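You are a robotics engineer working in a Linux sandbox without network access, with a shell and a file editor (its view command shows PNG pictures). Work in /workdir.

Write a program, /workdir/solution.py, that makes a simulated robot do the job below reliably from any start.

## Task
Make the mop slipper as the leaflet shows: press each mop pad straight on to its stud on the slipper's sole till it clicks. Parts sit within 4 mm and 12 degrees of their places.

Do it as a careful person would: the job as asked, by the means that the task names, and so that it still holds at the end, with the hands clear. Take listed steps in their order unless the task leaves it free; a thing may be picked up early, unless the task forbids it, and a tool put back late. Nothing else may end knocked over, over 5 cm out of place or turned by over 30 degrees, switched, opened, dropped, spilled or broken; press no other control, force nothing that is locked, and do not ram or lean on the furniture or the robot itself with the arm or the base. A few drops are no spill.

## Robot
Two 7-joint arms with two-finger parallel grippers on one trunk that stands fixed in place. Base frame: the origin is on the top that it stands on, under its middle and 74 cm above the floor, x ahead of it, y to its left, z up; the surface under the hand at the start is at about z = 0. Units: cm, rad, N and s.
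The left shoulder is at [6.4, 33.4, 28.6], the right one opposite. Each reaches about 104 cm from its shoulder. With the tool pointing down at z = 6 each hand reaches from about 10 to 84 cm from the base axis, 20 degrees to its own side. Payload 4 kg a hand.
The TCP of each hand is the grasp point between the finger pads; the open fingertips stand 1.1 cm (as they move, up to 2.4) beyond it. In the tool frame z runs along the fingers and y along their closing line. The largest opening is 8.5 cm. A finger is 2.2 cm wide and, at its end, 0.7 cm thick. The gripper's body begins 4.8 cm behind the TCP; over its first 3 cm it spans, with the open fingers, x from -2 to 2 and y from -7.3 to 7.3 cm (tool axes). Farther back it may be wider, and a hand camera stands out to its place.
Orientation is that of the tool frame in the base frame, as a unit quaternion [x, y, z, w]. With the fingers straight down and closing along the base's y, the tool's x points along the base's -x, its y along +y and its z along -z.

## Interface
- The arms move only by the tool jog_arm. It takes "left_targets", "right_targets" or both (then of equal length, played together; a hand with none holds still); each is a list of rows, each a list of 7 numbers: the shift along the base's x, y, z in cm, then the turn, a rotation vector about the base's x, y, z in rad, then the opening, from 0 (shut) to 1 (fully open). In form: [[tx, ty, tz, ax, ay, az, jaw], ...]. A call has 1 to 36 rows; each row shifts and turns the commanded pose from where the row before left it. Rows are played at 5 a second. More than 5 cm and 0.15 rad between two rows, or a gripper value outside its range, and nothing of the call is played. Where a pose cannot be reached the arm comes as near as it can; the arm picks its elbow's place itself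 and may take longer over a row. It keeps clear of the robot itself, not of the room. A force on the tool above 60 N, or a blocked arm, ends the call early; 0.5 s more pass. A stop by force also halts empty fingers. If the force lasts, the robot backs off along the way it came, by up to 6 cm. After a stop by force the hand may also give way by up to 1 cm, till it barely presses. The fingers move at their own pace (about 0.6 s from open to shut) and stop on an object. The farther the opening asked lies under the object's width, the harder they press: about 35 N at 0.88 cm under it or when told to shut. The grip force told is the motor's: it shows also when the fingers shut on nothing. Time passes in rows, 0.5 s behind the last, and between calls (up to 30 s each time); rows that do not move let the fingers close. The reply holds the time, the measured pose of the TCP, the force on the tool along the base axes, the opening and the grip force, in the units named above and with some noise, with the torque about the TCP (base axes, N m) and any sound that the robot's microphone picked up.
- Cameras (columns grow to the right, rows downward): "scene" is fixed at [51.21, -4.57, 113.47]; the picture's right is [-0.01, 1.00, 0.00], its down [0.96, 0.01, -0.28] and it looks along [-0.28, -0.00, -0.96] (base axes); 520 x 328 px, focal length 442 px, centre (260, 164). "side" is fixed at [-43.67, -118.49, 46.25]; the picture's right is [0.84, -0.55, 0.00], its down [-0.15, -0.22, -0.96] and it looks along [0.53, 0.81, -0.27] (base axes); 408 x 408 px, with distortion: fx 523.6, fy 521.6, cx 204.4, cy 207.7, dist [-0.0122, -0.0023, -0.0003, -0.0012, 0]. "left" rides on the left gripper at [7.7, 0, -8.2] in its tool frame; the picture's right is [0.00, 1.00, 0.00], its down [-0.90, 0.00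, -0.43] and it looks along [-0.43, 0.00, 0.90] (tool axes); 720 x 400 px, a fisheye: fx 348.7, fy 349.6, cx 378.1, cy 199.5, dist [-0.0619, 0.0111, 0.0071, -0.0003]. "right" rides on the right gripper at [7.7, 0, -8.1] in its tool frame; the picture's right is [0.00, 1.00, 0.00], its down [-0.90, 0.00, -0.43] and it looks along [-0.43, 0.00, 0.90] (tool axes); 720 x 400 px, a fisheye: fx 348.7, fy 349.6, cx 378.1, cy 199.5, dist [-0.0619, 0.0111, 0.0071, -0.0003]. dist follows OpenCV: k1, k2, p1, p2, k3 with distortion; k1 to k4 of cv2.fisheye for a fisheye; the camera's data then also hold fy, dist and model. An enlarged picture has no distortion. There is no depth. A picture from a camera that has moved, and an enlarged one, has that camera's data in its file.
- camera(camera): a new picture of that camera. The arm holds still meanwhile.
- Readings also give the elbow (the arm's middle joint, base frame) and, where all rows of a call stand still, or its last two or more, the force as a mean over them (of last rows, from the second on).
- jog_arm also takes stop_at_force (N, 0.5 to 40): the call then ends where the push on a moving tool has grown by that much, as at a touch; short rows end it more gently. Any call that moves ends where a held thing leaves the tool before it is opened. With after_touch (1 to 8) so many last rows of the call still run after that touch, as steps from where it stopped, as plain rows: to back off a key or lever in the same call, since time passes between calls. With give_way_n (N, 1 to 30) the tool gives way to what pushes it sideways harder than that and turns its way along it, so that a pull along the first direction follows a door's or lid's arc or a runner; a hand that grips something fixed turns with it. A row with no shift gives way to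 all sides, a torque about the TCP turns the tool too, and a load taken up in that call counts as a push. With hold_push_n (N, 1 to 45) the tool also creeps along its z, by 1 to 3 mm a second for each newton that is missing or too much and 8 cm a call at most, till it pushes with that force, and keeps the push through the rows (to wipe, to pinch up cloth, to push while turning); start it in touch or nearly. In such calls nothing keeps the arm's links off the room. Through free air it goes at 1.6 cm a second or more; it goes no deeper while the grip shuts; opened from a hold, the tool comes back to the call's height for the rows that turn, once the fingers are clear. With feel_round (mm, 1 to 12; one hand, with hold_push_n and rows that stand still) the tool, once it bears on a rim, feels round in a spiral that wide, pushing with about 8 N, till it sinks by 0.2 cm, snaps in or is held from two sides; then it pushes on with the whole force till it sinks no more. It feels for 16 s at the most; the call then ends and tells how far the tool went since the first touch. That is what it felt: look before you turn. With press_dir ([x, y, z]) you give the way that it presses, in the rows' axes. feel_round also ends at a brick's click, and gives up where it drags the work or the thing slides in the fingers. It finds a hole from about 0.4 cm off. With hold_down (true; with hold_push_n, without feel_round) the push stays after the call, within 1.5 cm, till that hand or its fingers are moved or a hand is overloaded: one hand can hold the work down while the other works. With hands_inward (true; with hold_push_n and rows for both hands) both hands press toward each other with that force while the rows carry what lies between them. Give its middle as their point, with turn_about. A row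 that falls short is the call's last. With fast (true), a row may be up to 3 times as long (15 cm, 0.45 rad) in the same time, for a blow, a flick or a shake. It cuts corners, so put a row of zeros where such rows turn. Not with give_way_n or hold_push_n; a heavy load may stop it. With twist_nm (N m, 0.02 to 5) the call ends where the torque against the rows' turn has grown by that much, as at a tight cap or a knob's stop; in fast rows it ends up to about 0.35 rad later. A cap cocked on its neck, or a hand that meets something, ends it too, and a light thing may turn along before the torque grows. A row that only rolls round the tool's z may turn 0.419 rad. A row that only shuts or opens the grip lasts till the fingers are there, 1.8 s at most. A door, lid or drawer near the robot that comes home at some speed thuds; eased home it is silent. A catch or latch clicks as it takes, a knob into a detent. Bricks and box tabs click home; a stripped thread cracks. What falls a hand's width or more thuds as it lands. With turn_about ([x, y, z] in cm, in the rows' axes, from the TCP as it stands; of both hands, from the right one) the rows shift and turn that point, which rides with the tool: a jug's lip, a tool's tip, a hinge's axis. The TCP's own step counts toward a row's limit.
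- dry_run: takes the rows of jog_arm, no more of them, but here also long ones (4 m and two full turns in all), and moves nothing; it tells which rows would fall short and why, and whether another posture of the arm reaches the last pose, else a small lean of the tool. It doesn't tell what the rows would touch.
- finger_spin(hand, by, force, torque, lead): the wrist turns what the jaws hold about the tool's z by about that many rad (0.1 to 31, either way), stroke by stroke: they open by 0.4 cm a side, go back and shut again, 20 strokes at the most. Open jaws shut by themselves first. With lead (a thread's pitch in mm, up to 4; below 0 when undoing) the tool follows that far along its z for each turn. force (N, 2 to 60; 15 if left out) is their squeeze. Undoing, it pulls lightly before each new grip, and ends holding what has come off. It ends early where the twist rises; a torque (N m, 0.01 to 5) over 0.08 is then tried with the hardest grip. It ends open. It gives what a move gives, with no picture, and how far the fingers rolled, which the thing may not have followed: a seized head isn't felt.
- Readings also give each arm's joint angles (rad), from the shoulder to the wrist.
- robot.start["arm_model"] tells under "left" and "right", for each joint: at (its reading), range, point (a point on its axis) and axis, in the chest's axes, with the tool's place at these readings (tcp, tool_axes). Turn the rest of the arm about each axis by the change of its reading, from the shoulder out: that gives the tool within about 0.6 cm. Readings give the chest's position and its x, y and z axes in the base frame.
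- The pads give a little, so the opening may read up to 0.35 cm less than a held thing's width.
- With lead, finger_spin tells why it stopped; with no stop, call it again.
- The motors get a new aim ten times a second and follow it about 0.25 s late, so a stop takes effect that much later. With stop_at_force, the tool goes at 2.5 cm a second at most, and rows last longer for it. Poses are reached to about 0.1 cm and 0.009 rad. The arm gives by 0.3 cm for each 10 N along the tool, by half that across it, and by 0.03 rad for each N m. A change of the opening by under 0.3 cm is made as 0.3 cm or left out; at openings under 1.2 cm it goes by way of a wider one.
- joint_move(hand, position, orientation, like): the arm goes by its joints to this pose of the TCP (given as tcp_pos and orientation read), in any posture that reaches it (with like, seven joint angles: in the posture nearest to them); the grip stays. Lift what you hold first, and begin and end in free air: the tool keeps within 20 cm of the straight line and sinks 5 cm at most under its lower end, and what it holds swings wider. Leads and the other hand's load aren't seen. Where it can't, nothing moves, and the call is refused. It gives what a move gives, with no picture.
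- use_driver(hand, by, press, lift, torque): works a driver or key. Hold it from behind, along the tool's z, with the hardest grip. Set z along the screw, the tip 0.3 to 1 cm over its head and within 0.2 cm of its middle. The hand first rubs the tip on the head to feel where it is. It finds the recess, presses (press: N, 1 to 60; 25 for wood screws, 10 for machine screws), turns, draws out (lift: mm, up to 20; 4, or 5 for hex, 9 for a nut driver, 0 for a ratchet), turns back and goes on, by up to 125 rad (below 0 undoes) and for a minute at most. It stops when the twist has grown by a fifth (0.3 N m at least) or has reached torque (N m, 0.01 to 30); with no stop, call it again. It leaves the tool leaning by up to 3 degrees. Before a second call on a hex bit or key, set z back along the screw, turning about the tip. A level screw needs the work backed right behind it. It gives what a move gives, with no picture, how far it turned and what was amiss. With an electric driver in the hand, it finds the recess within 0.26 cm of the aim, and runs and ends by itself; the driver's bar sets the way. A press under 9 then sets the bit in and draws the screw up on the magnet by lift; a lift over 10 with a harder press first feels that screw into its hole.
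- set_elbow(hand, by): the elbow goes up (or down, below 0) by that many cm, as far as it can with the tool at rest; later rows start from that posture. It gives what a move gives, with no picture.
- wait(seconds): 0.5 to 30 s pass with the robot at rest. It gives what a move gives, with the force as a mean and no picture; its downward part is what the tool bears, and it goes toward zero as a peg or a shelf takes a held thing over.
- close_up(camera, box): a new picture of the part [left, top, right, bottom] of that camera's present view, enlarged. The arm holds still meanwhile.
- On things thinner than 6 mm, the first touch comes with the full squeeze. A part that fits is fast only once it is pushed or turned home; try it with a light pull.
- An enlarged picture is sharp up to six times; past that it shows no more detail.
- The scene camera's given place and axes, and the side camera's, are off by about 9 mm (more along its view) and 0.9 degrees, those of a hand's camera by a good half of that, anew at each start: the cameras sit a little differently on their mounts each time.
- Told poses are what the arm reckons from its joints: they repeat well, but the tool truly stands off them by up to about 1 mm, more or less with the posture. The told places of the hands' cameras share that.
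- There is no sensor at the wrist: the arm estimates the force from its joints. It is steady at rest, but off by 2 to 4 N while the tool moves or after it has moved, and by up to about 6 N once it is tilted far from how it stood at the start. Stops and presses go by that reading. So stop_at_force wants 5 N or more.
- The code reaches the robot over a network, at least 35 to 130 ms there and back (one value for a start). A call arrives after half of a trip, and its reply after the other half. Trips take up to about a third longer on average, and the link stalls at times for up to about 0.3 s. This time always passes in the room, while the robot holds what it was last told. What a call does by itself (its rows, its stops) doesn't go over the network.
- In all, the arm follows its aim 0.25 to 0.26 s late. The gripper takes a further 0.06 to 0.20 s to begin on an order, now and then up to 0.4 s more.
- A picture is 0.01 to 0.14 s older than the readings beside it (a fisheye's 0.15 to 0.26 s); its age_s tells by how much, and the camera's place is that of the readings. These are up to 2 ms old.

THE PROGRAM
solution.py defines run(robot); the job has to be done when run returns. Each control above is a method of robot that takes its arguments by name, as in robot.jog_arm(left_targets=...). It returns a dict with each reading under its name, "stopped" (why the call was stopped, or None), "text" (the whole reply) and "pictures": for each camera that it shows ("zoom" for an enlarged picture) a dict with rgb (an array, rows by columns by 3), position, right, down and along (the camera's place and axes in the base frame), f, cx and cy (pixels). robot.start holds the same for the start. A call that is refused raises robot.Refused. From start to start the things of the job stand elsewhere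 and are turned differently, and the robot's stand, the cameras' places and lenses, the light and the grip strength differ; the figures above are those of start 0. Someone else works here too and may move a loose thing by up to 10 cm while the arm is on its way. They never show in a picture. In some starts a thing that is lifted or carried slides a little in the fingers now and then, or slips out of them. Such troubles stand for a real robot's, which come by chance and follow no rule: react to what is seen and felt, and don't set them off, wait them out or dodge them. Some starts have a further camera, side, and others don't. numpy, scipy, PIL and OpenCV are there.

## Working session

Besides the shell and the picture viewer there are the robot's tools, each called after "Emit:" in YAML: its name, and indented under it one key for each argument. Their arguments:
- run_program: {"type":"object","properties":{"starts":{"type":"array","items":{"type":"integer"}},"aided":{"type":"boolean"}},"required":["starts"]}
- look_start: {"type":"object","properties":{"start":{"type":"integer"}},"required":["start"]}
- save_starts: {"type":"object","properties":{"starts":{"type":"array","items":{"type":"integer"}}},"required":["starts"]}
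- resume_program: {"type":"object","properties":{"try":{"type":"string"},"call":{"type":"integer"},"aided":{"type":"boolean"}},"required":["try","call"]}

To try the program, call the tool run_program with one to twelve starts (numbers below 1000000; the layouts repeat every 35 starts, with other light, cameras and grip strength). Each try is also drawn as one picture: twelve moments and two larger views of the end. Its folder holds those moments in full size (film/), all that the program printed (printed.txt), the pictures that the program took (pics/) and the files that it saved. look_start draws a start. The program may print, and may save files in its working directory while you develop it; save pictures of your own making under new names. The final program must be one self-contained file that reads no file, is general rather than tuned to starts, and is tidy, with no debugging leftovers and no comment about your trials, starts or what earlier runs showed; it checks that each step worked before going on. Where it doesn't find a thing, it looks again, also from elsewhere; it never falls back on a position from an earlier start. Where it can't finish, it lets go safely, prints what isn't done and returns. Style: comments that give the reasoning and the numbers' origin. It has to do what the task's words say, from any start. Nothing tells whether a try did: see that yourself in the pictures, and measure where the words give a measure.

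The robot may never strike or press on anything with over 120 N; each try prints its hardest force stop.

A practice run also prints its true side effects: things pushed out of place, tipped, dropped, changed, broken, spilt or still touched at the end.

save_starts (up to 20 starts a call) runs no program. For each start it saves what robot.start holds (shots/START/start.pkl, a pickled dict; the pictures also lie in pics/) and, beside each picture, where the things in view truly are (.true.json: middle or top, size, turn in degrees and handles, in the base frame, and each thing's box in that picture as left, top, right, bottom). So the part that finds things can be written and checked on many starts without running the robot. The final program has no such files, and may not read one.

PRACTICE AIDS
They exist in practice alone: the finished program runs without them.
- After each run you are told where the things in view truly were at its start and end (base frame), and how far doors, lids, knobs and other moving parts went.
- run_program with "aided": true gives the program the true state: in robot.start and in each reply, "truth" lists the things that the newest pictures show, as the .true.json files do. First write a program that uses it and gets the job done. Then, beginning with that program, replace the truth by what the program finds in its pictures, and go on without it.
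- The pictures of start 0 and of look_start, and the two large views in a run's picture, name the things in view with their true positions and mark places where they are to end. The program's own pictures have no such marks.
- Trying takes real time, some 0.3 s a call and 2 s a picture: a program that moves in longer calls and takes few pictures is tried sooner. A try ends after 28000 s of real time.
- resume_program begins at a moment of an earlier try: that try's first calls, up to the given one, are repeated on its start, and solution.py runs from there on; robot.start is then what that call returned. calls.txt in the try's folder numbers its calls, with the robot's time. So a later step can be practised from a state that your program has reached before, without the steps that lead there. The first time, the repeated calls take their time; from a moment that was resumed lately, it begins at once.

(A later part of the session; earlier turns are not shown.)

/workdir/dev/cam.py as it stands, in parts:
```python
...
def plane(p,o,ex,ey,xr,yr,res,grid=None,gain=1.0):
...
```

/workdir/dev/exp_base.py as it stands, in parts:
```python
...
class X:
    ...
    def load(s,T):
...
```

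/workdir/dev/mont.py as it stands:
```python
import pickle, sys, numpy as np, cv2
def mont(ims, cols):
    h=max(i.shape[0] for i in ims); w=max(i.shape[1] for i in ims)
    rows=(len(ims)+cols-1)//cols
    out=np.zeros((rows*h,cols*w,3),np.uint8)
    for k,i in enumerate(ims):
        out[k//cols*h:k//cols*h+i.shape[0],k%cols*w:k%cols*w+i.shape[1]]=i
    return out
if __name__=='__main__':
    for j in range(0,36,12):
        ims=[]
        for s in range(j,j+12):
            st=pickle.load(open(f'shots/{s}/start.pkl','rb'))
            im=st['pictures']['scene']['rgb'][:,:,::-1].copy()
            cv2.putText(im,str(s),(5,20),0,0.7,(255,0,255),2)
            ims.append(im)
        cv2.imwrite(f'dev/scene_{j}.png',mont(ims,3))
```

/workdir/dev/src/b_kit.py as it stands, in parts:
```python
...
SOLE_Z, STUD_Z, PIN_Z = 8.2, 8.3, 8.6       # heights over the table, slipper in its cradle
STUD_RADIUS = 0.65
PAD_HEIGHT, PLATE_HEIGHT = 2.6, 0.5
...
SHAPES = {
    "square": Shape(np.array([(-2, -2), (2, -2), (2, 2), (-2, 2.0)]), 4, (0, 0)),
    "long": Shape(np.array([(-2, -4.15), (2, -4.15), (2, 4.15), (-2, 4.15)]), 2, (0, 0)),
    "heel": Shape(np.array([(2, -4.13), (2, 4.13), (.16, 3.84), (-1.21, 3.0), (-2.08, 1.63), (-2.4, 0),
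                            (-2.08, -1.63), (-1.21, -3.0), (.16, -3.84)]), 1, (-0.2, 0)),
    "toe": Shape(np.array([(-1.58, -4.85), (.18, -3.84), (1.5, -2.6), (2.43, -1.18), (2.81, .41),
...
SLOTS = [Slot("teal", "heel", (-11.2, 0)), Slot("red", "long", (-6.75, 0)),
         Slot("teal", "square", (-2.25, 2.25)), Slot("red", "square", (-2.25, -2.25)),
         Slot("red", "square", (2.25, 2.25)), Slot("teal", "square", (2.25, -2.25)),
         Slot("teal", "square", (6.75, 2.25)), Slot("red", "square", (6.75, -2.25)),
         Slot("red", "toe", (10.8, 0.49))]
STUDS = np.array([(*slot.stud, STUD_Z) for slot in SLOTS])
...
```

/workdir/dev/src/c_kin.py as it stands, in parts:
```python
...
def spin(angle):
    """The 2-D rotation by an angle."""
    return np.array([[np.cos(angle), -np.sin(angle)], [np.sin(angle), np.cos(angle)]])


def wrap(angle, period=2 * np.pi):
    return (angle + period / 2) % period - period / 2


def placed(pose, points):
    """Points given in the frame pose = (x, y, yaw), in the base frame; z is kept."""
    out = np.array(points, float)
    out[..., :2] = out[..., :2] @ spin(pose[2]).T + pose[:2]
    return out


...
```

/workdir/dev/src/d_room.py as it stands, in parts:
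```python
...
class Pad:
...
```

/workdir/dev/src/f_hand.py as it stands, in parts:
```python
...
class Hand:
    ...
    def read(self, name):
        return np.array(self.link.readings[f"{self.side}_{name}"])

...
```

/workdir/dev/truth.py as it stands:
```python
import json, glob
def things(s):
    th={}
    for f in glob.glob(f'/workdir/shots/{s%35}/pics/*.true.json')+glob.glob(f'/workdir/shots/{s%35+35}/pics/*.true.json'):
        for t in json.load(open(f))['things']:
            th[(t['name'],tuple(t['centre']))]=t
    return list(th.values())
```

```bash
cd /workdir/dev; cat > data.py <<'E'
import glob,json,pickle,cv2,numpy as np,re
def pics(run):
    out=[]
    for f in sorted(glob.glob(run+'/pics/*.png'),key=lambda f:int(f.split('/')[-1].split('_')[0])):
        if f.split('/')[-1].startswith('000'): continue
        try: j=json.load(open(f[:-4]+'.json'))
        except FileNotFoundError: continue
        j['rgb']=cv2.imread(f)[:,:,::-1].copy(); j['file']=f; out.append(j)
    return out
E
ls ../runs/011_start101/pics | head -30 | tr '\n' ' '; cat ../runs/011_start101/pics/*_left.json | tail -c 500; python3 -c "
from data import *
from mont import mont
ims=[]
for r in sorted(glob.glob('../runs/011_*')):
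    P=pics(r); ims+=[cv2.resize(p['rgb'][:,:,::-1],(200,200),interpolation=cv2.INTER_AREA) for p in P[:2]]
cv2.imwrite('v.png',mont(ims,6))
print({k:v for k,v in P[0].items() if k!='rgb'})
"
```

```text
000_left.json 000_left.png 000_right.json 000_right.png 000_scene.json 000_scene.png 000_side.json 000_side.png 008_zoom.json 008_zoom.png 009_zoom.json 009_zoom.png 014_zoom.json 014_zoom.png 015_left.json 015_left.png 019_zoom.json 019_zoom.png 020_left.json 020_left.png 024_zoom.json 024_zoom.png 025_left.json 025_left.png 028_zoom.json 028_zoom.png 046_zoom.json 046_zoom.png 047_right.json 047_right.png 675, -0.4975, 0.0026], "down": [-0.4486, 0.7845, 0.4281], "along": [-0.2149, 0.3702, -0.9038], "f": 348.7, "cx": 378.1, "cy": 199.5, "fy": 349.6, "dist": [-0.0619, 0.0111, 0.0071, -0.0003], "model": "fisheye", "age_s": 0.207}{"position": [44.65, 26.95, 49.6], "right": [0.4996, -0.8663, 0.0042], "down": [-0.7829, -0.4494, 0.4303], "along": [-0.3709, -0.2182, -0.9027], "f": 348.7, "cx": 378.1, "cy": 199.5, "fy": 349.6, "dist": [-0.0619, 0.0111, 0.0071, -0.0003], "model": "fisheye", "age_s": 0.199}{'position': [41.18, -12.04, 118.96], 'right': [-0.4209, 0.9071, 0.0], 'down': [0.8981, 0.4168, -0.1405], 'along': [-0.1275, -0.0592, -0.9901], 'f': 368.4, 'cx': 260.0, 'cy': 164.0, 'age_s': 0.124, 'file': '../runs/011_start139/pics/008_zoom.png'}
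```

View /workdir/dev/v.png

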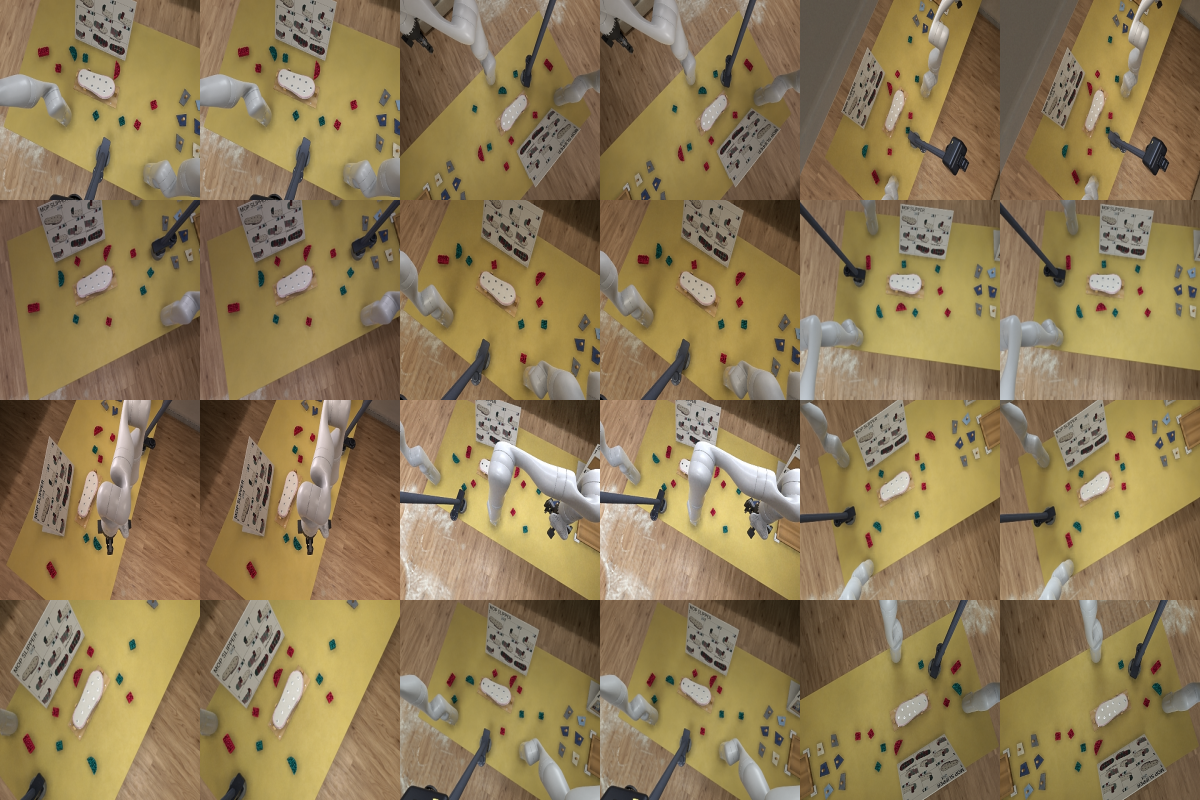

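```bash
cd /workdir/dev; python3 -c "
from data import *
for r in sorted(glob.glob('../runs/011_*'))[:3]:
    P=pics(r); j=json.load(open(r+'/pics/000_scene.json')); print(j['f'],[(p['file'][-12:],p['rgb'].shape[:2],p['f'],p['cx'],p['cy']) for p in P[:4]],np.abs(P[0]['rgb'].astype(int)-P[1]['rgb']).mean())
"; grep -i -m3 "close_up" ../runs/011_start101/printed.txt; grep -h -i "enlarg\|zoom" ../runs/00*/printed.txt | head -3
```

```text
406.6 [('008_zoom.png', (328, 520), 406.6, 260.0, 164.0), ('009_zoom.png', (328, 520), 406.6, 260.0, 164.0), ('014_zoom.png', (720, 720), 1011.7, 361.9, 359.9), ('015_left.png', (400, 720), 348.7, 378.1, 199.5)] 0.7302122420262664
312.7 [('008_zoom.png', (328, 520), 312.7, 260.0, 164.0), ('009_zoom.png', (328, 520), 312.7, 260.0, 164.0), ('015_zoom.png', (720, 720), 1011.7, 361.9, 359.9), ('016_left.png', (400, 720), 348.7, 378.1, 199.5)] 0.776504846779237
410.6 [('008_zoom.png', (328, 520), 410.6, 260.0, 164.0), ('009_zoom.png', (328, 520), 410.6, 260.0, 164.0), ('015_zoom.png', (720, 720), 1011.7, 361.9, 359.9), ('016_left.png', (400, 720), 348.7, 378.1, 199.5)] 1.4928158223889931
close_up {'camera': 'scene', 'box': [0, 0, 328, 328]} 
close_up {'camera': 'scene', 'box': [192, 0, 520, 328]} 
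close_up {'camera': 'left', 'box': [264, 86, 491, 313]} 
```

```bash
cd /workdir/dev; cat > src/e_vision.py <<'E'


# --------------------------------------------------------------- the pictures
CAMERA_AT, CAMERA_ALONG = np.array([7.7, 0, -8.2]), np.array([-0.43, 0, 0.903])    # in tool axes
RAY_ANGLES = np.linspace(0, 1.35, 3000)


class Camera:
    """What is learnt about one camera: its mounting error and the table's colour in it."""

    def __init__(self, name):
        self.name = name
        self.error = np.zeros(6)        # shift and turn in the camera's own axes
        self.table = None


class View:
    """A picture and the geometry of its rays."""

    def __init__(self, picture, camera):
        self.rgb, self.camera = picture["rgb"].astype(np.float32), camera
        self.told_position = np.array(picture["position"])
        self.told_axes = Rotation.from_matrix(np.c_[picture["right"], picture["down"], picture["along"]])
        self.focal = np.array([picture["f"], picture.get("fy", picture["f"])])
        self.centre = np.array([picture["cx"], picture["cy"]]) - 0.5
        self.radii = np.tan(RAY_ANGLES)
        if picture.get("model") == "fisheye":
            self.radii = RAY_ANGLES * np.polyval([*picture["dist"][::-1], 1], RAY_ANGLES ** 2)
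        self.grey = np.log(self.rgb.mean(2) + 10)

    def place(self, error=None):
        """The camera's true position and axes."""
        error = self.camera.error if error is None else error
        return (self.told_position + self.told_axes.as_matrix() @ error[:3],
                (self.told_axes * Rotation.from_rotvec(error[3:])).as_matrix())

    def project(self, points, error=None):
        position, axes = self.place(error)
        local = (points - position) @ axes
        off = np.linalg.norm(local[..., :2], axis=-1, keepdims=True) + 1e-9
        radius = np.interp(np.arctan2(off, local[..., 2:]), RAY_ANGLES, self.radii)
        return local[..., :2] / off * radius * self.focal + self.centre

    def on_plane(self, pixels, height):
        """Where the pixels' rays meet a level plane; far away for rays that don't."""
        position, axes = self.place()
        flat = (pixels - self.centre) / self.focal
        radius = np.linalg.norm(flat, axis=-1, keepdims=True) + 1e-9
        angle = np.interp(radius, self.radii, RAY_ANGLES)
        rays = np.concatenate([flat / radius * np.sin(angle), np.cos(angle)], -1) @ axes.T
        return position + rays * (height - position[2]) / np.minimum(rays[..., 2:], -0.05)

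    def sample(self, image, points):
        """The image's values at a 2-D array of points in the room; zero outside the picture."""
        return cv2.remap(image.astype(np.float32), self.project(points).astype(np.float32), None, cv2.INTER_LINEAR)

    def coloured(self, colour):
        """Above zero on a pad's colour. Being linear, it puts a blurred edge in its true place.

        Red pads have five times as much red as green, teal ones five times as much green as
        red; table, wood, lining and denim stay under 1.7 times.
        """
        red, green, blue = np.moveaxis(cv2.GaussianBlur(self.rgb, (0, 0), 0.7), 2, 0)
        if colour == "red":
            return red - 2.1 * green - 3
        return np.minimum(green - 1.55 * red - 3, 1.3 * green - blue)

    def chroma(self):
        """Colour without brightness, so that shadows hardly count."""
        logs = np.log(cv2.GaussianBlur(self.rgb, (0, 0), 1.0) + 4)
        return logs[..., (0, 2)] - logs[..., 1:2]

    def bare(self, slipper):
        """Pixels that show the table. Its colour is learnt as the commonest one round the slipper."""
        chroma = self.chroma()
        if self.camera.table is None:
            points = grid(slipper[:2], 20, 1.0, 0)
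            colours = self.sample(chroma, points)[(self.sample(self.grey, points) > 0)
                                                  & (np.abs((points[..., :2] - slipper[:2]) @ spin(slipper[2]))
                                                     > (18, 8)).any(-1)]
            self.camera.table = colours[(cdist(colours, colours) < 0.06).sum(1).argmax()]
        return np.linalg.norm((chroma - self.camera.table) / (0.13, 0.36), axis=-1) < 1


def grid(centre, span, pitch, height):
    """Points of a level square; the first index runs along x, the second along y."""
    steps = np.arange(-round(span / pitch), round(span / pitch) + 1) * pitch
    return np.stack(np.meshgrid(centre[0] + steps, centre[1] + steps, [height], indexing="ij"), -1)[:, :, 0]


def ring(inner, outer, pitch):
    """An averaging kernel between two radii."""
    radius = np.linalg.norm(grid((0, 0), outer, pitch, 0), axis=-1)
    kernel = ((radius >= inner) & (radius <= outer)).astype(np.float32)
    return kernel / kernel.sum()


def best_match(maps, offsets, points, yaws):
    """The pose (x, y, yaw) on a grid at which the maps, read at their offsets, have the highest mean."""
    pitch = points[1, 0, 0] - points[0, 0, 0]
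    border, size = int(np.linalg.norm(offsets, axis=1).max() / pitch) + 2, len(points)
    maps = [np.pad(values, border) for values in maps]
    best, pose = -np.inf, None
    for yaw in yaws:
        corners = np.round(offsets @ spin(yaw).T / pitch).astype(int) + border
        total = sum(values[i:i + size, j:j + size] for values, (i, j) in zip(maps, corners))
        peak = np.unravel_index(total.argmax(), total.shape)
        if total[peak] > best:
            best, pose = total[peak], np.array([*points[peak][:2], yaw])
    return pose, best / len(maps)


def search_slipper(view, centre, span, seated=()):
    """The slipper's rough pose, by its pattern of studs and seated pads, and how well that fits.

    The studs mirror the room, so they may be brighter or darker than the sole. What marks
    them is a spot of any shade on an even ground.
    """
    pitch = 0.2
    points = grid(centre, span, pitch, STUD_Z)
    grey = view.sample(view.grey, points)
    disc, ground = ring(0, STUD_RADIUS, pitch), ring(1.05, 1.5, pitch)
    level = cv2.filter2D(grey, -1, ground)
    uneven = cv2.filter2D(grey ** 2, -1, ground) - level ** 2
    spot = cv2.filter2D(grey ** 2, -1, disc) - 2 * level * cv2.filter2D(grey, -1, disc) + level ** 2
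    studs = cv2.dilate(spot / (spot + 3 * np.abs(uneven) + 0.03 ** 2), np.ones((3, 3)))
    pads = {colour: cv2.filter2D(view.sample(view.coloured(colour) > 0, points), -1, ring(0, 1.8, pitch))
            for colour in {SLOTS[number].colour for number in seated}}
    maps = [pads[slot.colour] if number in seated else studs for number, slot in enumerate(SLOTS)]
    return best_match(maps, STUDS[:, :2], points, np.radians(np.arange(0, 360, 2)))


def find_stud(view, near, span):
    """The middle of the stud's rim within span of a point, and how clear the rim is.

    Edges count by how well they run round a circle, whichever side is the brighter one.
    """
    pitch, reach = 0.03, 0.9
    points = grid(near, span + reach, pitch, STUD_Z)
    grey = cv2.GaussianBlur(view.sample(view.grey, points), (0, 0), 1.0)
    slope = cv2.Sobel(grey, -1, 0, 1) + 1j * cv2.Sobel(grey, -1, 1, 0)
    edges = slope ** 2 / (np.abs(slope) + 0.06) ** 1.5      # squaring drops the sign
    offsets = grid((0, 0), reach, pitch, 0) @ (1, 1j, 0)
    rim = np.exp(-0.5 * ((np.abs(offsets) - STUD_RADIUS) / 0.04) ** 2)
    kernel = rim / rim.sum() * np.exp(2j * np.angle(offsets))
    score = cv2.filter2D(edges.real, -1, kernel.real) + cv2.filter2D(edges.imag, -1, kernel.imag)
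    inner = slice(len(rim) // 2, -(len(rim) // 2))
    score, points = score[inner, inner], points[inner, inner]
    weight = np.maximum(score - 0.9 * score.max(), 0) + 1e-12
    return np.tensordot(weight, points, 2) / weight.sum(), score.max()
E
cat > lib.py <<'E'
import glob
exec(''.join(open(f).read() for f in sorted(glob.glob('/workdir/dev/src/[a-f]_*.py'))))
from data import pics
from truth import things
from mont import mont
import pickle,time,json
def truth_of(s):
    T=things(s); sl=[t for t in T if 'slipper' in t['name']][0]
    return T,np.array([*sl['centre'][:2],np.radians(sl['yaw'])])
E
cat > t1.py <<'E'
from lib import *
for r in sorted(glob.glob('../runs/011_*')):
    s=int(r.split('start')[1]); T,S=truth_of(s); out=[]
    for p in pics(r)[1:]:
        v=View(p,Camera('x')); t0=time.time()
        c=v.on_plane(v.centre,STUD_Z)
        pose,sc=search_slipper(v,c,50 if 'model' in p or p['rgb'].shape[0]==328 else 18)
        ok=np.linalg.norm(pose[:2]-S[:2])<4 and abs(wrap(pose[2]-S[2]))<0.1
        out.append('%s%.2f%s'%('w' if 'model' in p else 's' if p['rgb'].shape[0]==328 else 'z',sc,'' if ok else '!'))
    print(s,' '.join(out))
out=[]
for s in range(40):
    T,S=truth_of(s); st=pickle.load(open(f'../shots/{s}/start.pkl','rb'))
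    for n in ('scene','left','right'):
        v=View(st['pictures'][n],Camera('x')); pose,sc=search_slipper(v,v.on_plane(v.centre,STUD_Z),50)
        ok=np.linalg.norm(pose[:2]-S[:2])<4 and abs(wrap(pose[2]-S[2]))<0.1
        out.append((n,ok,round(float(sc),2)))
for n in ('scene','left','right'):
    for ok in (True,False): print(n,ok,sorted(o[2] for o in out if o[0]==n and o[1]==ok))
E
time python3 t1.py
```

```text
101 s0.99 z0.99 w0.99 z0.98 w0.98 z0.98 w0.93 z0.94 z0.99 w0.99 z0.98 w0.91 z0.98 w0.91 z0.96
107 s0.98 z0.99 w0.95 z0.99 w0.96 z0.99 w0.98 z0.99 z0.99 w0.99 z0.98 w0.94 z0.98 w0.95 z0.97
109 s0.97 z0.99 w0.99 z0.99 w0.95 z0.98 w0.91 z0.89! z0.99 w0.96 z0.98 w0.92 z0.97 w0.93 z0.98
114 s0.98 z0.99 w0.99 z0.99 w0.93 z0.99 w0.99 z0.97 z0.99 w0.97 z0.98 w0.92 z0.98 w0.91 z0.98
117 s0.99 z0.99 w0.99 z0.99 w0.98 z0.98 w0.92 z0.94 z0.99 w0.99 z0.99 w0.94 z0.98 w0.95 z0.95
118 s0.98 z0.98 w0.90 z0.98 w0.88 z0.98 w0.95 z0.98 z0.98 w0.94 z0.98 w0.75 z0.99 w0.99 z0.98
122 s0.99 z0.99 w0.99 z0.98 w0.96 z0.98 w0.91 z0.96 z0.99 w0.99 z0.98 w0.92 z0.98
125 s0.53! z0.99 w0.99 z0.98 w0.91 z0.98 w0.91 z0.89! z0.99 w0.96 z0.98 w0.86 z0.98 w0.88 z0.96
126 s0.95 z0.98 w0.93 z0.99 w0.99 z0.98 w0.91 z0.99 z0.99 w0.97 z0.98 w0.91 z0.98 w0.89 z0.97
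134 s0.93 z0.98 w0.92 z0.98 w0.87 z0.99 w0.83 z0.98 z0.99 w0.96 z0.98 w0.88 z0.98 w0.88 z0.98
137 s0.98 z0.99 w0.99 z0.99 w0.99 z0.98 w0.91 z0.95 z0.99 w0.99 z0.99 w0.98 z0.99 w0.94 z0.98
139 s0.98 z0.99 w0.95 z0.98 w0.96 z0.99 w0.96 z0.97 z0.98 w0.94 z0.98 w0.94 z0.99 w0.97 z0.97
scene True [0.63, 0.72, 0.83, 0.89, 0.89, 0.9, 0.94, 0.95, 0.96, 0.98, 0.98, 0.98, 0.98, 0.98, 0.98, 0.99, 0.99, 0.99, 0.99, 0.99, 0.99, 0.99, 0.99, 0.99, 0.99, 0.99, 0.99, 0.99, 0.99, 0.99, 1.0, 1.0, 1.0, 1.0]
scene False [0.53, 0.58, 0.59, 0.62, 0.67, 0.74]
left True [0.68, 0.69, 0.85, 0.88, 0.91, 0.91, 0.93, 0.93, 0.93, 0.94, 0.94, 0.94, 0.94, 0.97, 0.98, 0.99, 1.0]
left False [0.55, 0.58, 0.58, 0.59, 0.59, 0.59, 0.6, 0.6, 0.61, 0.61, 0.61, 0.61, 0.62, 0.65, 0.66, 0.66, 0.68, 0.68, 0.68, 0.69, 0.69, 0.7, 0.82]
right True [0.9, 0.91, 0.92, 0.94, 0.97, 0.98, 0.98, 0.98, 0.98, 0.99, 0.99, 0.99, 0.99, 0.99, 0.99, 0.99, 0.99, 0.99, 0.99, 0.99, 0.99, 0.99, 1.0]
right False [0.47, 0.49, 0.49, 0.5, 0.51, 0.51, 0.51, 0.52, 0.56, 0.72, 0.72, 0.76, 0.8, 0.8, 0.9, 0.91, 0.91]
real	0m58.407s
user	0m56.736s
sys	0m2.030s
```

```bash
cd /workdir/dev; cat >> src/e_vision.py <<'E'


def sight_studs(view, slipper, numbers, span=0.6):
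    """The clearly seen ones of these studs near their expected places, by number."""
    found = {}
    for number in numbers:
        near = placed(slipper, STUDS[number])
        if view.sample(view.grey, grid(near, 1.2, 1.2, STUD_Z)).min() > 0:
            point, clarity = find_stud(view, near, span)
            if clarity > 0.15:
                found[number] = point
    return found


def calibrate(camera, sightings, slipper):
    """Fits the camera's mounting error and the slipper's pose to studs seen from several sides.

    sightings: views, each with the studs' numbers and pixels. Returns the slipper's pose.
    The arm's own error of up to 1 mm is about two pixels; the mounts are off by about 4 mm
    and 0.01 rad along each axis.
    """
    spread = np.repeat([0.4, 0.01], 3)

    def misses(x):
        pixels = [view.project(placed(x[6:], STUDS[numbers]), x[:6]) - seen for view, numbers, seen in sightings]
        return np.r_[np.vstack(pixels).ravel() / 2, x[:6] / spread]

    fit = least_squares(misses, np.r_[camera.error, slipper], loss="soft_l1", x_scale="jac")
    camera.error = fit.x[:6]
    return fit.x[6:]


DIRECTIONS = np.radians(np.arange(0, 360, 5))
NORMALS = np.c_[np.cos(DIRECTIONS), np.sin(DIRECTIONS)]


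@dataclass
class Blob:
    """A patch of pad colour, by its outermost pixel in each of the DIRECTIONS on a level plane."""
    view: View
    colour: str
    height: float
    pixels: np.ndarray
    free: np.ndarray        # where that pixel is the pad's own edge, with nothing in front of it

    def extents(self, height):
        return (self.view.on_plane(self.pixels, height)[:, :2] * NORMALS).sum(1)

    @property
    def blur(self):
        """How many cm a pixel covers here."""
        corners = self.view.on_plane(self.pixels.mean(0) + [(0, 0), (1, 0), (0, 1)], self.height)
        return np.linalg.norm(corners[1:] - corners[0], axis=1).max()

    def model_extents(self, kind, pose, height):
        """How far the plate and the tufts of a pad would seem to reach in each direction."""
        camera, outline = self.view.place()[0], SHAPES[kind].outline
        tips = outline * (1 - TUFT_INSET / np.linalg.norm(outline, axis=1, keepdims=True))

        def seen(corners, above):
            scale = (camera[2] - height) / (camera[2] - height - above)
            return ((camera[:2] + (placed(pose, corners) - camera[:2]) * scale) @ NORMALS.T).max(0)

        return np.maximum(seen(outline, 0), seen(outline, PLATE_HEIGHT)), seen(tips, PAD_HEIGHT)

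    def fit(self, kind, pose, height_spread=0.01):
        """Fits a pad's pose and the height of its foot. Returns them and the misfit in spreads.

        On the camera's side the outline is the plate's sharp edge; on the far side it is
        the ragged tufts, which count far less.
        """
        x, sharp = np.r_[pose, self.height], 0.02 + 0.8 * self.blur
        for floor in (0.3, 0):
            plate, tufts = self.model_extents(kind, x[:3], x[3])
            spread = floor + sharp + np.interp(tufts - plate, (-0.5, -0.1), (0, 0.25))

            def misses(x):
                miss = (self.extents(x[3]) - np.maximum(*self.model_extents(kind, x[:3], x[3]))) / spread
                hidden = np.maximum(miss, 0.05 * miss)      # a hidden edge may fall short
                return np.r_[np.where(self.free, miss, hidden), 3 * (x[3] - self.height) / height_spread]

            fit = least_squares(misses, x, loss="soft_l1", max_nfev=25)
            x = fit.x
        return x[:3], x[3], np.sqrt(np.mean(fit.fun ** 2))

    def identify(self):
        """The upright pad that explains this patch best, and its misfit."""
        guesses = []
        for kind in {slot.kind for slot in SLOTS if slot.colour == self.colour}:
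            tries = []
            for yaw in np.arange(0, 2 * np.pi / SHAPES[kind].symmetry, np.pi / 12):
                pose = np.r_[self.view.on_plane(self.pixels.mean(0), PAD_HEIGHT / 2)[:2], yaw]
                miss = self.extents(0) - np.maximum(*self.model_extents(kind, pose, 0))
                shift = 2 * miss @ NORMALS / len(NORMALS)
                tries.append((np.abs(miss - NORMALS @ shift).mean(), pose + (*shift, 0)))
            pose, _, misfit = self.fit(kind, min(tries, key=lambda t: t[0])[1])
            guesses.append((Pad(self.colour, kind, pose, self.blur), misfit))
        return min(guesses, key=lambda guess: guess[1])


def blobs(view, colour, height, background):
    """The patches of a colour. An edge is free where the background shows just beyond it."""
    mask = cv2.morphologyEx((view.coloured(colour) > 0).astype(np.uint8), cv2.MORPH_CLOSE, np.ones((3, 3)))
    for contour in cv2.findContours(mask, cv2.RETR_EXTERNAL, cv2.CHAIN_APPROX_NONE)[0]:
        pixels = contour[:, 0].astype(float)
        points = view.on_plane(pixels, height)
        if len(pixels) < 16 or not 2.5 < np.ptp(points[:, :2], axis=0).max() < 18:
            continue
        outermost = (points[:, :2] @ NORMALS.T).argmax(0)
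        edge = points[outermost]
        outward = view.project(edge + 0.1 * np.c_[NORMALS, 0 * DIRECTIONS]) - pixels[outermost]
        outward /= np.linalg.norm(outward, axis=1, keepdims=True)
        # The contour runs through the last pixels inside; the edge is half a pixel farther out.
        blob = Blob(view, colour, height, pixels[outermost] + 0.5 * outward, None)
        beyond = (blob.pixels + (3.5 + 0.15 / blob.blur) * outward).astype(np.float32)
        blob.free = cv2.remap(background.astype(np.uint8), beyond[None], None, cv2.INTER_NEAREST)[0] > 0
        yield blob
E
sed -i 's/^CORE_INSET = 0.4 .*/&\nTUFT_INSET = 0.3                            # and so are the tufts'"'"' tips/' src/b_kit.py
cat > t2.py <<'E'
from lib import *
CAL={}
for r in sorted(glob.glob('../runs/011_*')):
    s=int(r.split('start')[1]); T,S=truth_of(s); P=pics(r)[2:]
    sides=[]; cur='left'
    for i,p in enumerate(P):
        if 'model' in p: cur=p['file'].split('_')[-1][:-4]
        elif i+1<len(P) and 'model' in P[i+1]: cur=P[i+1]['file'].split('_')[-1][:-4]
        sides.append(cur)
    cams={h:Camera(h) for h in ('left','right')}; line=[]
    for h in cams:
        sg=[]; pose=None; cl=[]
        for p,sd in zip(P,sides):
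            if sd!=h or 'model' in p: continue
            v=View(p,cams[h]); low=p['f']<700
            if not low: pose,sc=search_slipper(v,v.on_plane(v.centre,STUD_Z),18)
            else: e3=cams[h].error.copy()
            f=sight_studs(v,pose,range(9)); cl+=[find_stud(v,x,0.1)[1] for x in f.values()]
            sg.append((v,list(f),v.project(np.array(list(f.values())))))
            pose=calibrate(cams[h],sg,pose)
        e=np.vstack([v.project(placed(pose,STUDS[n]))-px for v,n,px in sg])
        d=cams[h].error-e3
        line.append('%s n%d rms%.2f min%.2f d[%.2f %.2f %.1f] low+[%.2f %.4f]'%(h[0],len(e),np.sqrt((e**2).mean()),min(cl),*((pose[:2]-S[:2])@spin(S[2])),np.degrees(wrap(pose[2]-S[2])),np.linalg.norm(d[:3]),np.linalg.norm(d[3:])))
    print(s,' | '.join(line)); CAL[s]=(cams['left'].error,cams['right'].error,sides)
pickle.dump(CAL,open('cal11.pkl','wb'))
v=View(P[0],cams['left']); print('sole clarity',[round(float(find_stud(v,placed(pose,(x,0,0)),0.6)[1]),3) for x in (0,2,4.5,-4.5)])
E
time python3 t2.py
```

```text
101 l n36 rms0.25 min0.29 d[0.06 -0.17 -0.1] low+[0.32 0.0068] | r n36 rms0.24 min0.28 d[-0.01 -0.23 0.6] low+[0.12 0.0027]
107 l n36 rms0.42 min0.30 d[-0.03 -0.21 0.3] low+[0.20 0.0042] | r n36 rms0.15 min0.25 d[0.04 -0.16 0.1] low+[0.18 0.0040]
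109 l n36 rms0.79 min0.32 d[-0.06 -0.17 -0.5] low+[0.39 0.0085] | r n36 rms0.35 min0.27 d[-0.06 -0.06 -0.6] low+[0.12 0.0026]
114 l n36 rms0.50 min0.31 d[-0.03 -0.18 -0.1] low+[0.36 0.0085] | r n36 rms0.30 min0.29 d[-0.16 -0.14 -0.2] low+[0.17 0.0037]
117 l n36 rms0.19 min0.29 d[-0.01 -0.17 0.6] low+[0.43 0.0097] | r n36 rms0.21 min0.35 d[0.02 -0.14 0.5] low+[0.25 0.0054]
118 l n36 rms0.18 min0.27 d[0.00 -0.17 0.3] low+[0.27 0.0059] | r n36 rms0.24 min0.27 d[-0.10 -0.15 0.7] low+[0.31 0.0066]
122 l n36 rms0.41 min0.28 d[-0.04 -0.16 -0.6] low+[0.21 0.0045] | r n27 rms0.44 min0.33 d[0.06 -0.14 -0.5] low+[0.21 0.0045]
125 l n36 rms0.32 min0.29 d[0.01 -0.05 0.2] low+[0.13 0.0027] | r n36 rms0.21 min0.24 d[0.06 -0.14 0.1] low+[0.32 0.0067]
126 l n36 rms0.25 min0.30 d[-0.10 -0.21 -0.6] low+[0.27 0.0059] | r n36 rms0.31 min0.27 d[-0.14 -0.15 -0.4] low+[0.09 0.0016]
134 l n36 rms0.19 min0.27 d[0.01 -0.29 0.5] low+[0.06 0.0012] | r n36 rms0.23 min0.30 d[0.00 -0.22 0.2] low+[0.07 0.0015]
137 l n36 rms0.23 min0.30 d[-0.06 -0.20 -0.3] low+[0.10 0.0022] | r n36 rms0.31 min0.35 d[-0.04 -0.16 -0.3] low+[0.52 0.0116]
139 l n36 rms0.29 min0.30 d[-0.09 -0.15 0.4] low+[0.09 0.0018] | r n36 rms0.29 min0.29 d[0.03 -0.12 0.7] low+[0.12 0.0026]
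sole clarity [0.002, 0.009, 0.002, 0.002]
real	0m12.996s
user	0m12.949s
sys	0m0.192s
```

```bash
cd /workdir/dev; cat >> lib.py <<'E'
def true_pads(T):
    out=[]
    for t in T:
        if 'mop pad' in t['name']:
            c,k=t['name'].split()[:2]; o=SHAPES[k].outline; pose=np.array([*t['centre'][:2],np.radians(t['yaw'])])
            out.append(Pad(c,k,np.r_[placed(pose,-(o.min(0)+o.max(0))/2),pose[2]]))
    return out
def survey_views(s):
    CAL=pickle.load(open('/workdir/dev/cal11.pkl','rb')); P=pics(f'/workdir/runs/011_start{s}')
    cams={h:Camera(h) for h in ('left','right','scene')}; cams['left'].error,cams['right'].error,sides=CAL[s]
    return [View(P[0],cams['scene'])]+[View(p,cams[h]) for p,h in zip(P[2:],sides) if 'model' in p]
STARTS=[101,107,109,114,117,118,122,125,126,134,137,139]
E
cat > t3.py <<'E'
from lib import *
rows=[];ims=[]
for s in STARTS:
    T,S=truth_of(s); TP=true_pads(T); V=survey_views(s); t0=time.time()
    for vi,v in enumerate(V):
        bare=v.bare(S)
        if s in (107,122,114) and vi in (0,2):
            im=v.rgb.copy(); im[bare]=im[bare]*0.5+(0,100,0); im[v.coloured('red')>0]=(255,0,0); im[v.coloured('teal')>0]=(0,255,255)
            ims.append(cv2.resize(im[:,:,::-1].astype(np.uint8),(520,300)))
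        for c in ('red','teal'):
            for b in blobs(v,c,0,bare):
                if b.free.mean()<0.3: continue
                pad,mis=b.identify(); t=min(TP,key=lambda t:np.linalg.norm(t.pose[:2]-pad.pose[:2])); d=np.linalg.norm(t.pose[:2]-pad.pose[:2])
                rows.append((s,vi,c,pad.kind,t.kind if d<4 and t.colour==c else None,d,abs(np.degrees(wrap(pad.pose[2]-t.pose[2],2*np.pi/SHAPES[t.kind].symmetry))),mis,b.free.mean(),b.blur,pad.pose,TP.index(t)))
    print(s,round(time.time()-t0,1),end='; ')
pickle.dump(rows,open('rows.pkl','wb'))
cv2.imwrite('v.png',mont(ims,2))
E
python3 t3.py; cat > t3b.py <<'E'
import pickle,numpy as np
rows=pickle.load(open('rows.pkl','rb'))
good=[r for r in rows if r[3]==r[4]]
print('\n',len(rows),len(good))
for name,sel in (('scene',[r for r in good if r[1]==0]),('hand<.2',[r for r in good if r[1] and r[9]<0.2]),('hand>.2',[r for r in good if r[1] and r[9]>=0.2])):
    a=np.array([r[5:10] for r in sel]); print(name,len(a),'d,yaw,mis,free,blur',np.percentile(a,[5,50,90,99],axis=0).T.round(2).tolist())
for r in rows:
    if r[3]!=r[4] and r[8]>0.5: print(r[:5],np.round(r[5:10],2).tolist(),r[10].round(0))
E
python3 t3b.py
```

```text
101 3.9; 107 4.6; 109 5.3; 114 3.7; 117 4.6; 118 3.3; 122 2.9; 125 2.8; 126 4.8; 134 3.8; 137 3.5; 139 3.1; 
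 667 638
scene 97 d,yaw,mis,free,blur [[0.47, 1.87, 2.8, 3.45], [0.1, 1.24, 3.82, 9.4], [0.59, 1.01, 1.35, 1.6], [1.0, 1.0, 1.0, 1.0], [0.28, 0.34, 0.39, 0.44]]
hand<.2 245 d,yaw,mis,free,blur [[0.11, 0.32, 0.47, 0.61], [0.06, 1.18, 3.02, 5.26], [0.54, 0.96, 1.3, 1.68], [0.61, 1.0, 1.0, 1.0], [0.15, 0.17, 0.19, 0.2]]
hand>.2 296 d,yaw,mis,free,blur [[0.15, 0.38, 0.6, 0.98], [0.12, 1.28, 4.0, 31.16], [0.76, 1.24, 1.67, 2.61], [0.67, 1.0, 1.0, 1.0], [0.2, 0.25, 0.33, 0.44]]
(101, 2, 'teal', 'square', 'heel') [1.12, 86.31, 1.96, 0.92, 0.24] [37. 40.  1.]
(114, 3, 'red', 'square', 'toe') [0.53, 80.29, 1.72, 0.76, 0.28] [ 38. -13.   1.]
(114, 4, 'red', 'toe', 'long') [1.01, 13.93, 1.34, 1.0, 0.4] [101.  -2.   2.]
(114, 5, 'teal', 'square', 'heel') [0.9, 86.65, 1.91, 0.93, 0.2] [ 77. -10.   1.]
(117, 1, 'red', 'square', 'toe') [1.53, 15.75, 2.08, 0.86, 0.26] [ 52. -23.   1.]
(118, 3, 'red', 'square', 'long') [2.86, 32.87, 3.14, 1.0, 0.3] [ 6.  8. -0.]
(122, 1, 'red', 'square', 'toe') [2.53, 84.0, 2.15, 0.64, 0.33] [41. -1.  1.]
(122, 2, 'red', 'square', 'toe') [1.85, 147.98, 1.83, 1.0, 0.37] [41.  1.  2.]
(122, 4, 'red', 'toe', 'long') [0.4, 2.82, 1.03, 1.0, 0.58] [49. 91.  4.]
(125, 4, 'red', 'toe', 'long') [0.38, 1.0, 1.74, 1.0, 0.3] [35. 11.  2.]
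(125, 4, 'teal', 'square', 'heel') [0.63, 81.39, 1.34, 1.0, 0.38] [26. 20.  1.]
(126, 1, 'red', 'square', 'toe') [1.65, 14.33, 1.72, 0.74, 0.32] [84. 18.  1.]
(126, 2, 'red', 'toe', 'long') [2.12, 28.28, 1.89, 0.56, 0.17] [  9. -18.   3.]
(126, 3, 'red', 'square', 'long') [1.2, 2.05, 0.78, 0.75, 0.25] [ 11. -20.   0.]
(126, 3, 'teal', 'square', 'heel') [0.2, 173.31, 2.51, 0.9, 0.2] [ 21. -14.   1.]
(126, 4, 'teal', 'square', 'heel') [0.16, 170.8, 1.67, 0.54, 0.15] [ 21. -14.   1.]
(134, 3, 'teal', 'square', 'heel') [1.25, 165.22, 1.9, 0.75, 0.2] [ 31. -19.   0.]
(134, 6, 'teal', 'square', 'heel') [1.4, 161.16, 1.87, 0.69, 0.2] [ 30. -18.  -1.]
(137, 2, 'red', 'square', 'long') [1.54, 87.77, 0.79, 0.69, 0.36] [27. 42. -0.]
(137, 3, 'red', 'square', 'long') [1.53, 0.65, 0.83, 0.75, 0.3] [27. 42.  1.]
(137, 6, 'red', 'square', 'long') [2.49, 8.14, 1.0, 0.54, 0.22] [24. 44.  1.]
(139, 3, 'red', 'square', 'long') [1.56, 2.77, 0.82, 0.56, 0.29] [-7. 16.  1.]
```

View /workdir/dev/v.png

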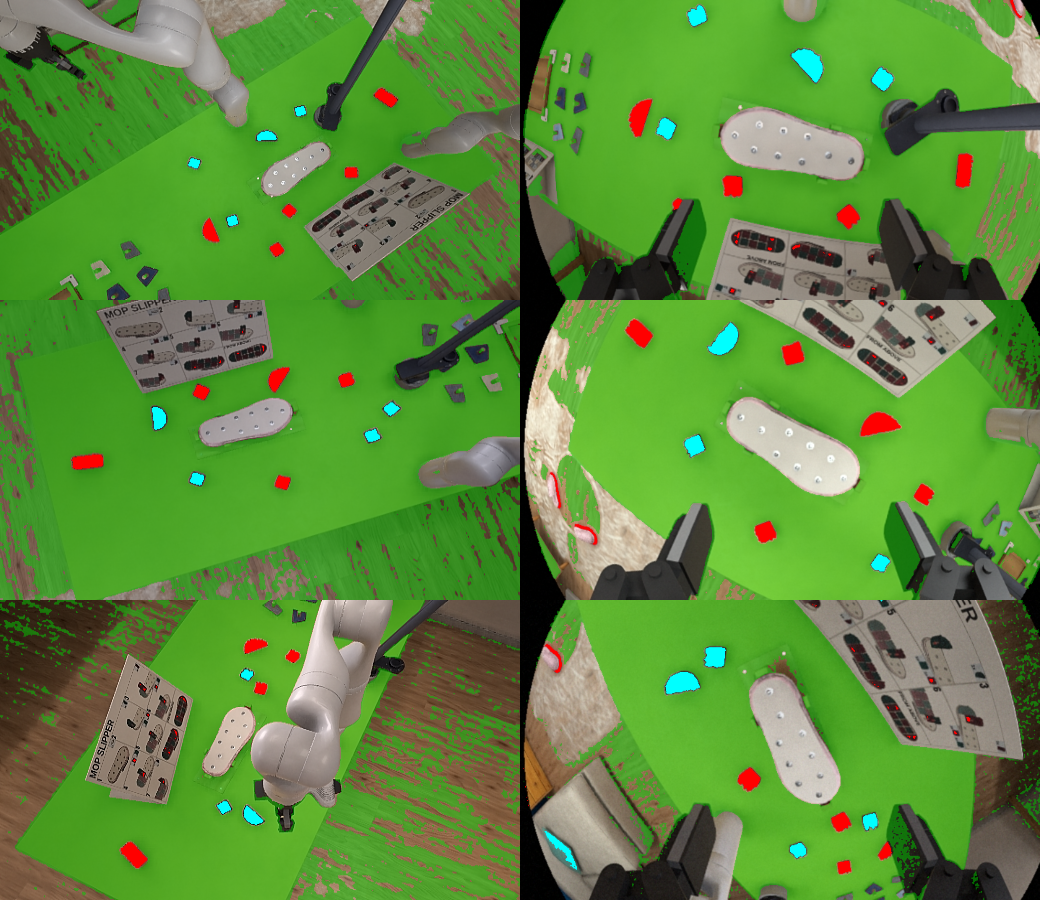

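```bash
cd /workdir/dev; cat > t4.py <<'E'
from lib import *
A=[];B=[];C=[];tabs=[]
for s in STARTS:
    T,S=truth_of(s); TP=true_pads(T); V=survey_views(s)
    for vi,v in enumerate(V):
        v.bare(S); ch=np.dstack([v.chroma()-v.camera.table,v.grey])
        ref=np.median(v.grey[np.linalg.norm(ch[...,:2],axis=-1)<0.05])
        ch[...,2]-=ref
        if vi in (0,1): tabs.append(v.camera.table)
        for p in TP:   # rim of table round each pad
            if SHAPES[p.kind].symmetry==4 and vi:
                a=np.arange(0,6.28,0.3); pts=np.c_[p.pose[0]+3.8*np.cos(a),p.pose[1]+3.8*np.sin(a),0*a][None]
                x=v.sample(ch,pts)[0]; A.append(x[(x[:,2]!=0)&(x[:,1]<0.4)&(np.abs(x[:,0])<0.3)])
        if vi:
            pts=placed(S,np.array([[[16,4,1],[16,-4,1],[-16,4,1],[-16,-4,1.]]])); x=v.sample(ch,pts)[0]; B.append(x[x[:,2]!=0])
        else:
            pts=grid((-55,0),10,2,0); x=v.sample(ch,pts).reshape(-1,3); C.append(x[x[:,2]!=0])
print(np.round(tabs,2).T.tolist())
for n,X in (('table',A),('cradle',B),('floor',C)): X=np.vstack(X); print(n,len(X),np.percentile(X,[1,5,25,50,75,95,99],axis=0).T.round(2).tolist())
X=np.vstack(A);print(np.polyfit(X[:,1],X[:,0],1))
E
python3 t4.py
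```

```text
[[0.12999999523162842, 0.10999999940395355, 0.15000000596046448, 0.15000000596046448, 0.18000000715255737, 0.12999999523162842, 0.18000000715255737, 0.12999999523162842, 0.17000000178813934, 0.17000000178813934, 0.10000000149011612, 0.09000000357627869, 0.2199999988079071, 0.14000000059604645, 0.009999999776482582, 0.10000000149011612, 0.11999999731779099, 0.10999999940395355, 0.12999999523162842, 0.12999999523162842, 0.12999999523162842, 0.15000000596046448, 0.14000000059604645, 0.1599999964237213], [-0.5400000214576721, -0.5199999809265137, -0.5299999713897705, -0.5400000214576721, -0.5899999737739563, -0.5799999833106995, -0.5, -0.5699999928474426, -0.6399999856948853, -0.6299999952316284, -0.5199999809265137, -0.5099999904632568, -0.5899999737739563, -0.5600000023841858, 0.009999999776482582, -0.5199999809265137, -0.550000011920929, -0.5199999809265137, -0.5400000214576721, -0.5199999809265137, -0.550000011920929, -0.5899999737739563, -0.550000011920929, -0.6100000143051147]]
table 7477 [[-0.21, -0.04, -0.01, -0.0, 0.01, 0.04, 0.2], [-0.07, -0.04, -0.01, 0.01, 0.03, 0.15, 0.29], [-1.23, -0.32, -0.14, -0.03, 0.03, 0.09, 0.11]]
cradle 284 [[-0.12, -0.11, 0.03, 0.05, 0.07, 0.08, 0.11], [0.11, 0.13, 0.17, 0.21, 0.28, 0.52, 0.53], [-0.56, -0.25, -0.07, 0.02, 0.08, 0.36, 0.41]]
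floor 411 [[-0.23, -0.06, 0.04, 0.07, 0.09, 0.13, 0.14], [-0.18, -0.15, 0.08, 0.27, 0.3, 0.43, 0.71], [-1.17, -0.54, -0.18, -0.05, 0.04, 0.18, 0.26]]
[-0.18195242  0.0009527 ]
```

```bash
cd /workdir/dev; python3 - <<'E'
s=open('src/e_vision.py').read()
a=s.index('    def coloured(self');b=s.index('def grid(')
s=s[:a]+'''    def coloured(self, colour):
        """The pixels that show a pad's colour.

        Red pads have five times as much red as green, teal ones five times as much green as
        red; table, wood, lining and denim stay under 1.7 times. A blurred edge is put halfway
        between the values on its two sides.
        """
        red, green, blue = np.moveaxis(cv2.GaussianBlur(self.rgb, (0, 0), 0.6), 2, 0)
        value = red - 2.1 * green if colour == "red" else green - 1.55 * red
        sure = (value > 3) & (blue < 1.3 * np.maximum(red, green))
        near = np.ones((7, 7))
        halfway = value > (cv2.erode(value, near) + cv2.dilate(value, near)) / 2
        return sure | (halfway & (cv2.dilate(sure.astype(np.uint8), near[:5, :5]) > 0))

    def bare(self, slipper):
        """The pixels that show the table, whose colour is the commonest one round the slipper.

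        Ratios of colours hardly change in shadows. The wood of cradle and floor lies 0.2 from
        the table in log(blue / green); the dark fingers mirror the table's colour.
        """
        logs = np.log(cv2.GaussianBlur(self.rgb, (0, 0), 1.0) + 4)
        colours = np.dstack([logs[..., (0, 2)] - logs[..., 1:2], self.grey])
        if self.camera.table is None:
            seen = self.sample(colours, grid(slipper, 30, 1.5, 0)).reshape(-1, 3)
            seen = seen[np.linalg.norm(seen[:, :2], axis=1) > 0.2]      # greys are robot, sole or paper
            if not len(seen):
                return np.zeros(self.grey.shape, bool)
            self.camera.table = seen[(cdist(seen / (1, 1, 3), seen / (1, 1, 3)) < 0.06).sum(1).argmax()]
        off = colours - self.camera.table
        return (np.linalg.norm(off[..., :2] / (0.11, 0.16), axis=-1) < 1) & (off[..., 2] > -0.95)


'''+s[b:]
s=s.replace('view.coloured(colour) > 0, points','view.coloured(colour), points').replace('(view.coloured(colour) > 0).astype','view.coloured(colour).astype')
open('src/e_vision.py','w').write(s)
s=open('t3.py').read().replace("coloured('red')>0","coloured('red')").replace("coloured('teal')>0","coloured('teal')")
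s=s.replace("                rows.append","""                if vi and d<1 and b.blur<0.22 and b.free.all() and pad.kind==t.kind:
                    pl,tu=b.model_extents(t.kind,t.pose,0); RES.append(np.c_[tu-pl,b.extents(0)-np.maximum(pl,tu),0*pl+(c=='red'),0*pl+list(SHAPES).index(t.kind)])
                rows.append""").replace("rows=[]","RES=[];rows=[]")
s+='''
R=np.vstack(RES);print()
for name,sel in (('teal',R[:,2]==0),('red',R[:,2]==1),('sq',R[:,3]==0),('long',R[:,3]==1),('heel',R[:,3]==2),('toe',R[:,3]==3)):
    print(name,[(lo,round(float(np.median(x)),2),round(float(np.std(x)),2)) for lo,hi in ((-3,-.8),(-.8,-.4),(-.4,-.1),(-.1,.3),(.3,3)) for x in [R[sel&(R[:,0]>lo)&(R[:,0]<hi),1]]])
'''
open('t3.py','w').write(s)
E
python3 t3.py; python3 t3b.py
```

```text
101 3.6; 107 3.3; 109 4.2; 114 4.4; 117 5.1; 118 4.8; 122 3.7; 125 4.9; 126 5.4; 134 5.3; 137 4.8; 139 4.6; 
teal [(-3, -0.21, 0.15), (-0.8, -0.2, 0.15), (-0.4, -0.12, 0.15), (-0.1, -0.07, 0.17), (0.3, -0.21, 0.21)]
red [(-3, -0.18, 0.15), (-0.8, -0.15, 0.14), (-0.4, -0.1, 0.15), (-0.1, -0.06, 0.18), (0.3, -0.2, 0.21)]
sq [(-3, -0.21, 0.14), (-0.8, -0.19, 0.14), (-0.4, -0.12, 0.15), (-0.1, -0.07, 0.16), (0.3, -0.21, 0.19)]
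long [(-3, -0.2, 0.18), (-0.8, -0.29, 0.24), (-0.4, -0.22, 0.23), (-0.1, -0.15, 0.24), (0.3, -0.34, 0.26)]
heel [(-3, -0.17, 0.17), (-0.8, -0.15, 0.16), (-0.4, -0.07, 0.17), (-0.1, -0.01, 0.22), (0.3, -0.16, 0.23)]
toe [(-3, -0.08, 0.15), (-0.8, -0.12, 0.14), (-0.4, -0.08, 0.15), (-0.1, -0.04, 0.2), (0.3, -0.2, 0.24)]

 669 653
scene 105 d,yaw,mis,free,blur [[0.32, 1.83, 2.95, 3.42], [0.1, 1.3, 3.68, 6.5], [0.32, 0.56, 0.74, 0.97], [0.87, 1.0, 1.0, 1.0], [0.28, 0.35, 0.41, 0.45]]
hand<.2 246 d,yaw,mis,free,blur [[0.08, 0.22, 0.36, 0.52], [0.09, 0.91, 2.65, 6.33], [0.35, 0.62, 0.79, 1.14], [0.58, 1.0, 1.0, 1.0], [0.15, 0.18, 0.19, 0.2]]
hand>.2 302 d,yaw,mis,free,blur [[0.07, 0.23, 0.42, 0.75], [0.09, 1.04, 2.92, 10.24], [0.48, 0.75, 0.97, 1.19], [0.58, 1.0, 1.0, 1.0], [0.2, 0.25, 0.33, 0.44]]
(114, 3, 'red', 'long', 'toe') [0.37, 178.8, 1.54, 0.67, 0.28] [ 39. -12.   2.]
(114, 5, 'teal', 'square', 'heel') [0.71, 77.06, 2.14, 0.76, 0.2] [ 77. -10.   1.]
(117, 1, 'red', 'long', 'toe') [0.76, 16.8, 1.59, 0.69, 0.26] [ 53. -24.   1.]
(117, 4, 'red', 'square', 'toe') [2.13, 31.8, 2.83, 0.61, 0.25] [ 51. -23.   1.]
(118, 3, 'red', 'square', 'long') [1.81, 3.75, 0.43, 0.56, 0.29] [6. 9. 0.]
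(122, 2, 'red', 'square', 'toe') [1.07, 76.72, 1.18, 0.62, 0.37] [41.  1.  1.]
(126, 1, 'red', 'square', 'toe') [1.72, 24.84, 0.64, 0.62, 0.32] [84. 18.  1.]
(126, 2, 'red', 'toe', 'long') [1.99, 27.87, 1.74, 0.56, 0.17] [ 10. -18.   3.]
(126, 3, 'red', 'square', 'long') [0.87, 1.61, 1.17, 0.64, 0.25] [ 12. -20.   0.]
(126, 4, 'teal', 'square', 'heel') [0.09, 170.24, 1.86, 0.54, 0.15] [ 21. -14.   1.]
(137, 2, 'red', 'square', 'long') [1.61, 0.58, 0.5, 0.58, 0.36] [27. 42.  1.]
(137, 3, 'red', 'square', 'long') [1.6, 1.29, 1.04, 0.65, 0.3] [27. 42.  1.]
(137, 6, 'red', 'square', 'long') [2.26, 3.24, 0.79, 0.54, 0.22] [24. 44.  1.]
(139, 2, 'red', 'toe', 'square') [2.73, 40.91, 1.2, 0.58, 0.22] [13. 19.  2.]
(139, 3, 'red', 'square', 'long') [1.78, 1.02, 0.48, 0.56, 0.29] [-7. 16.  1.]
```

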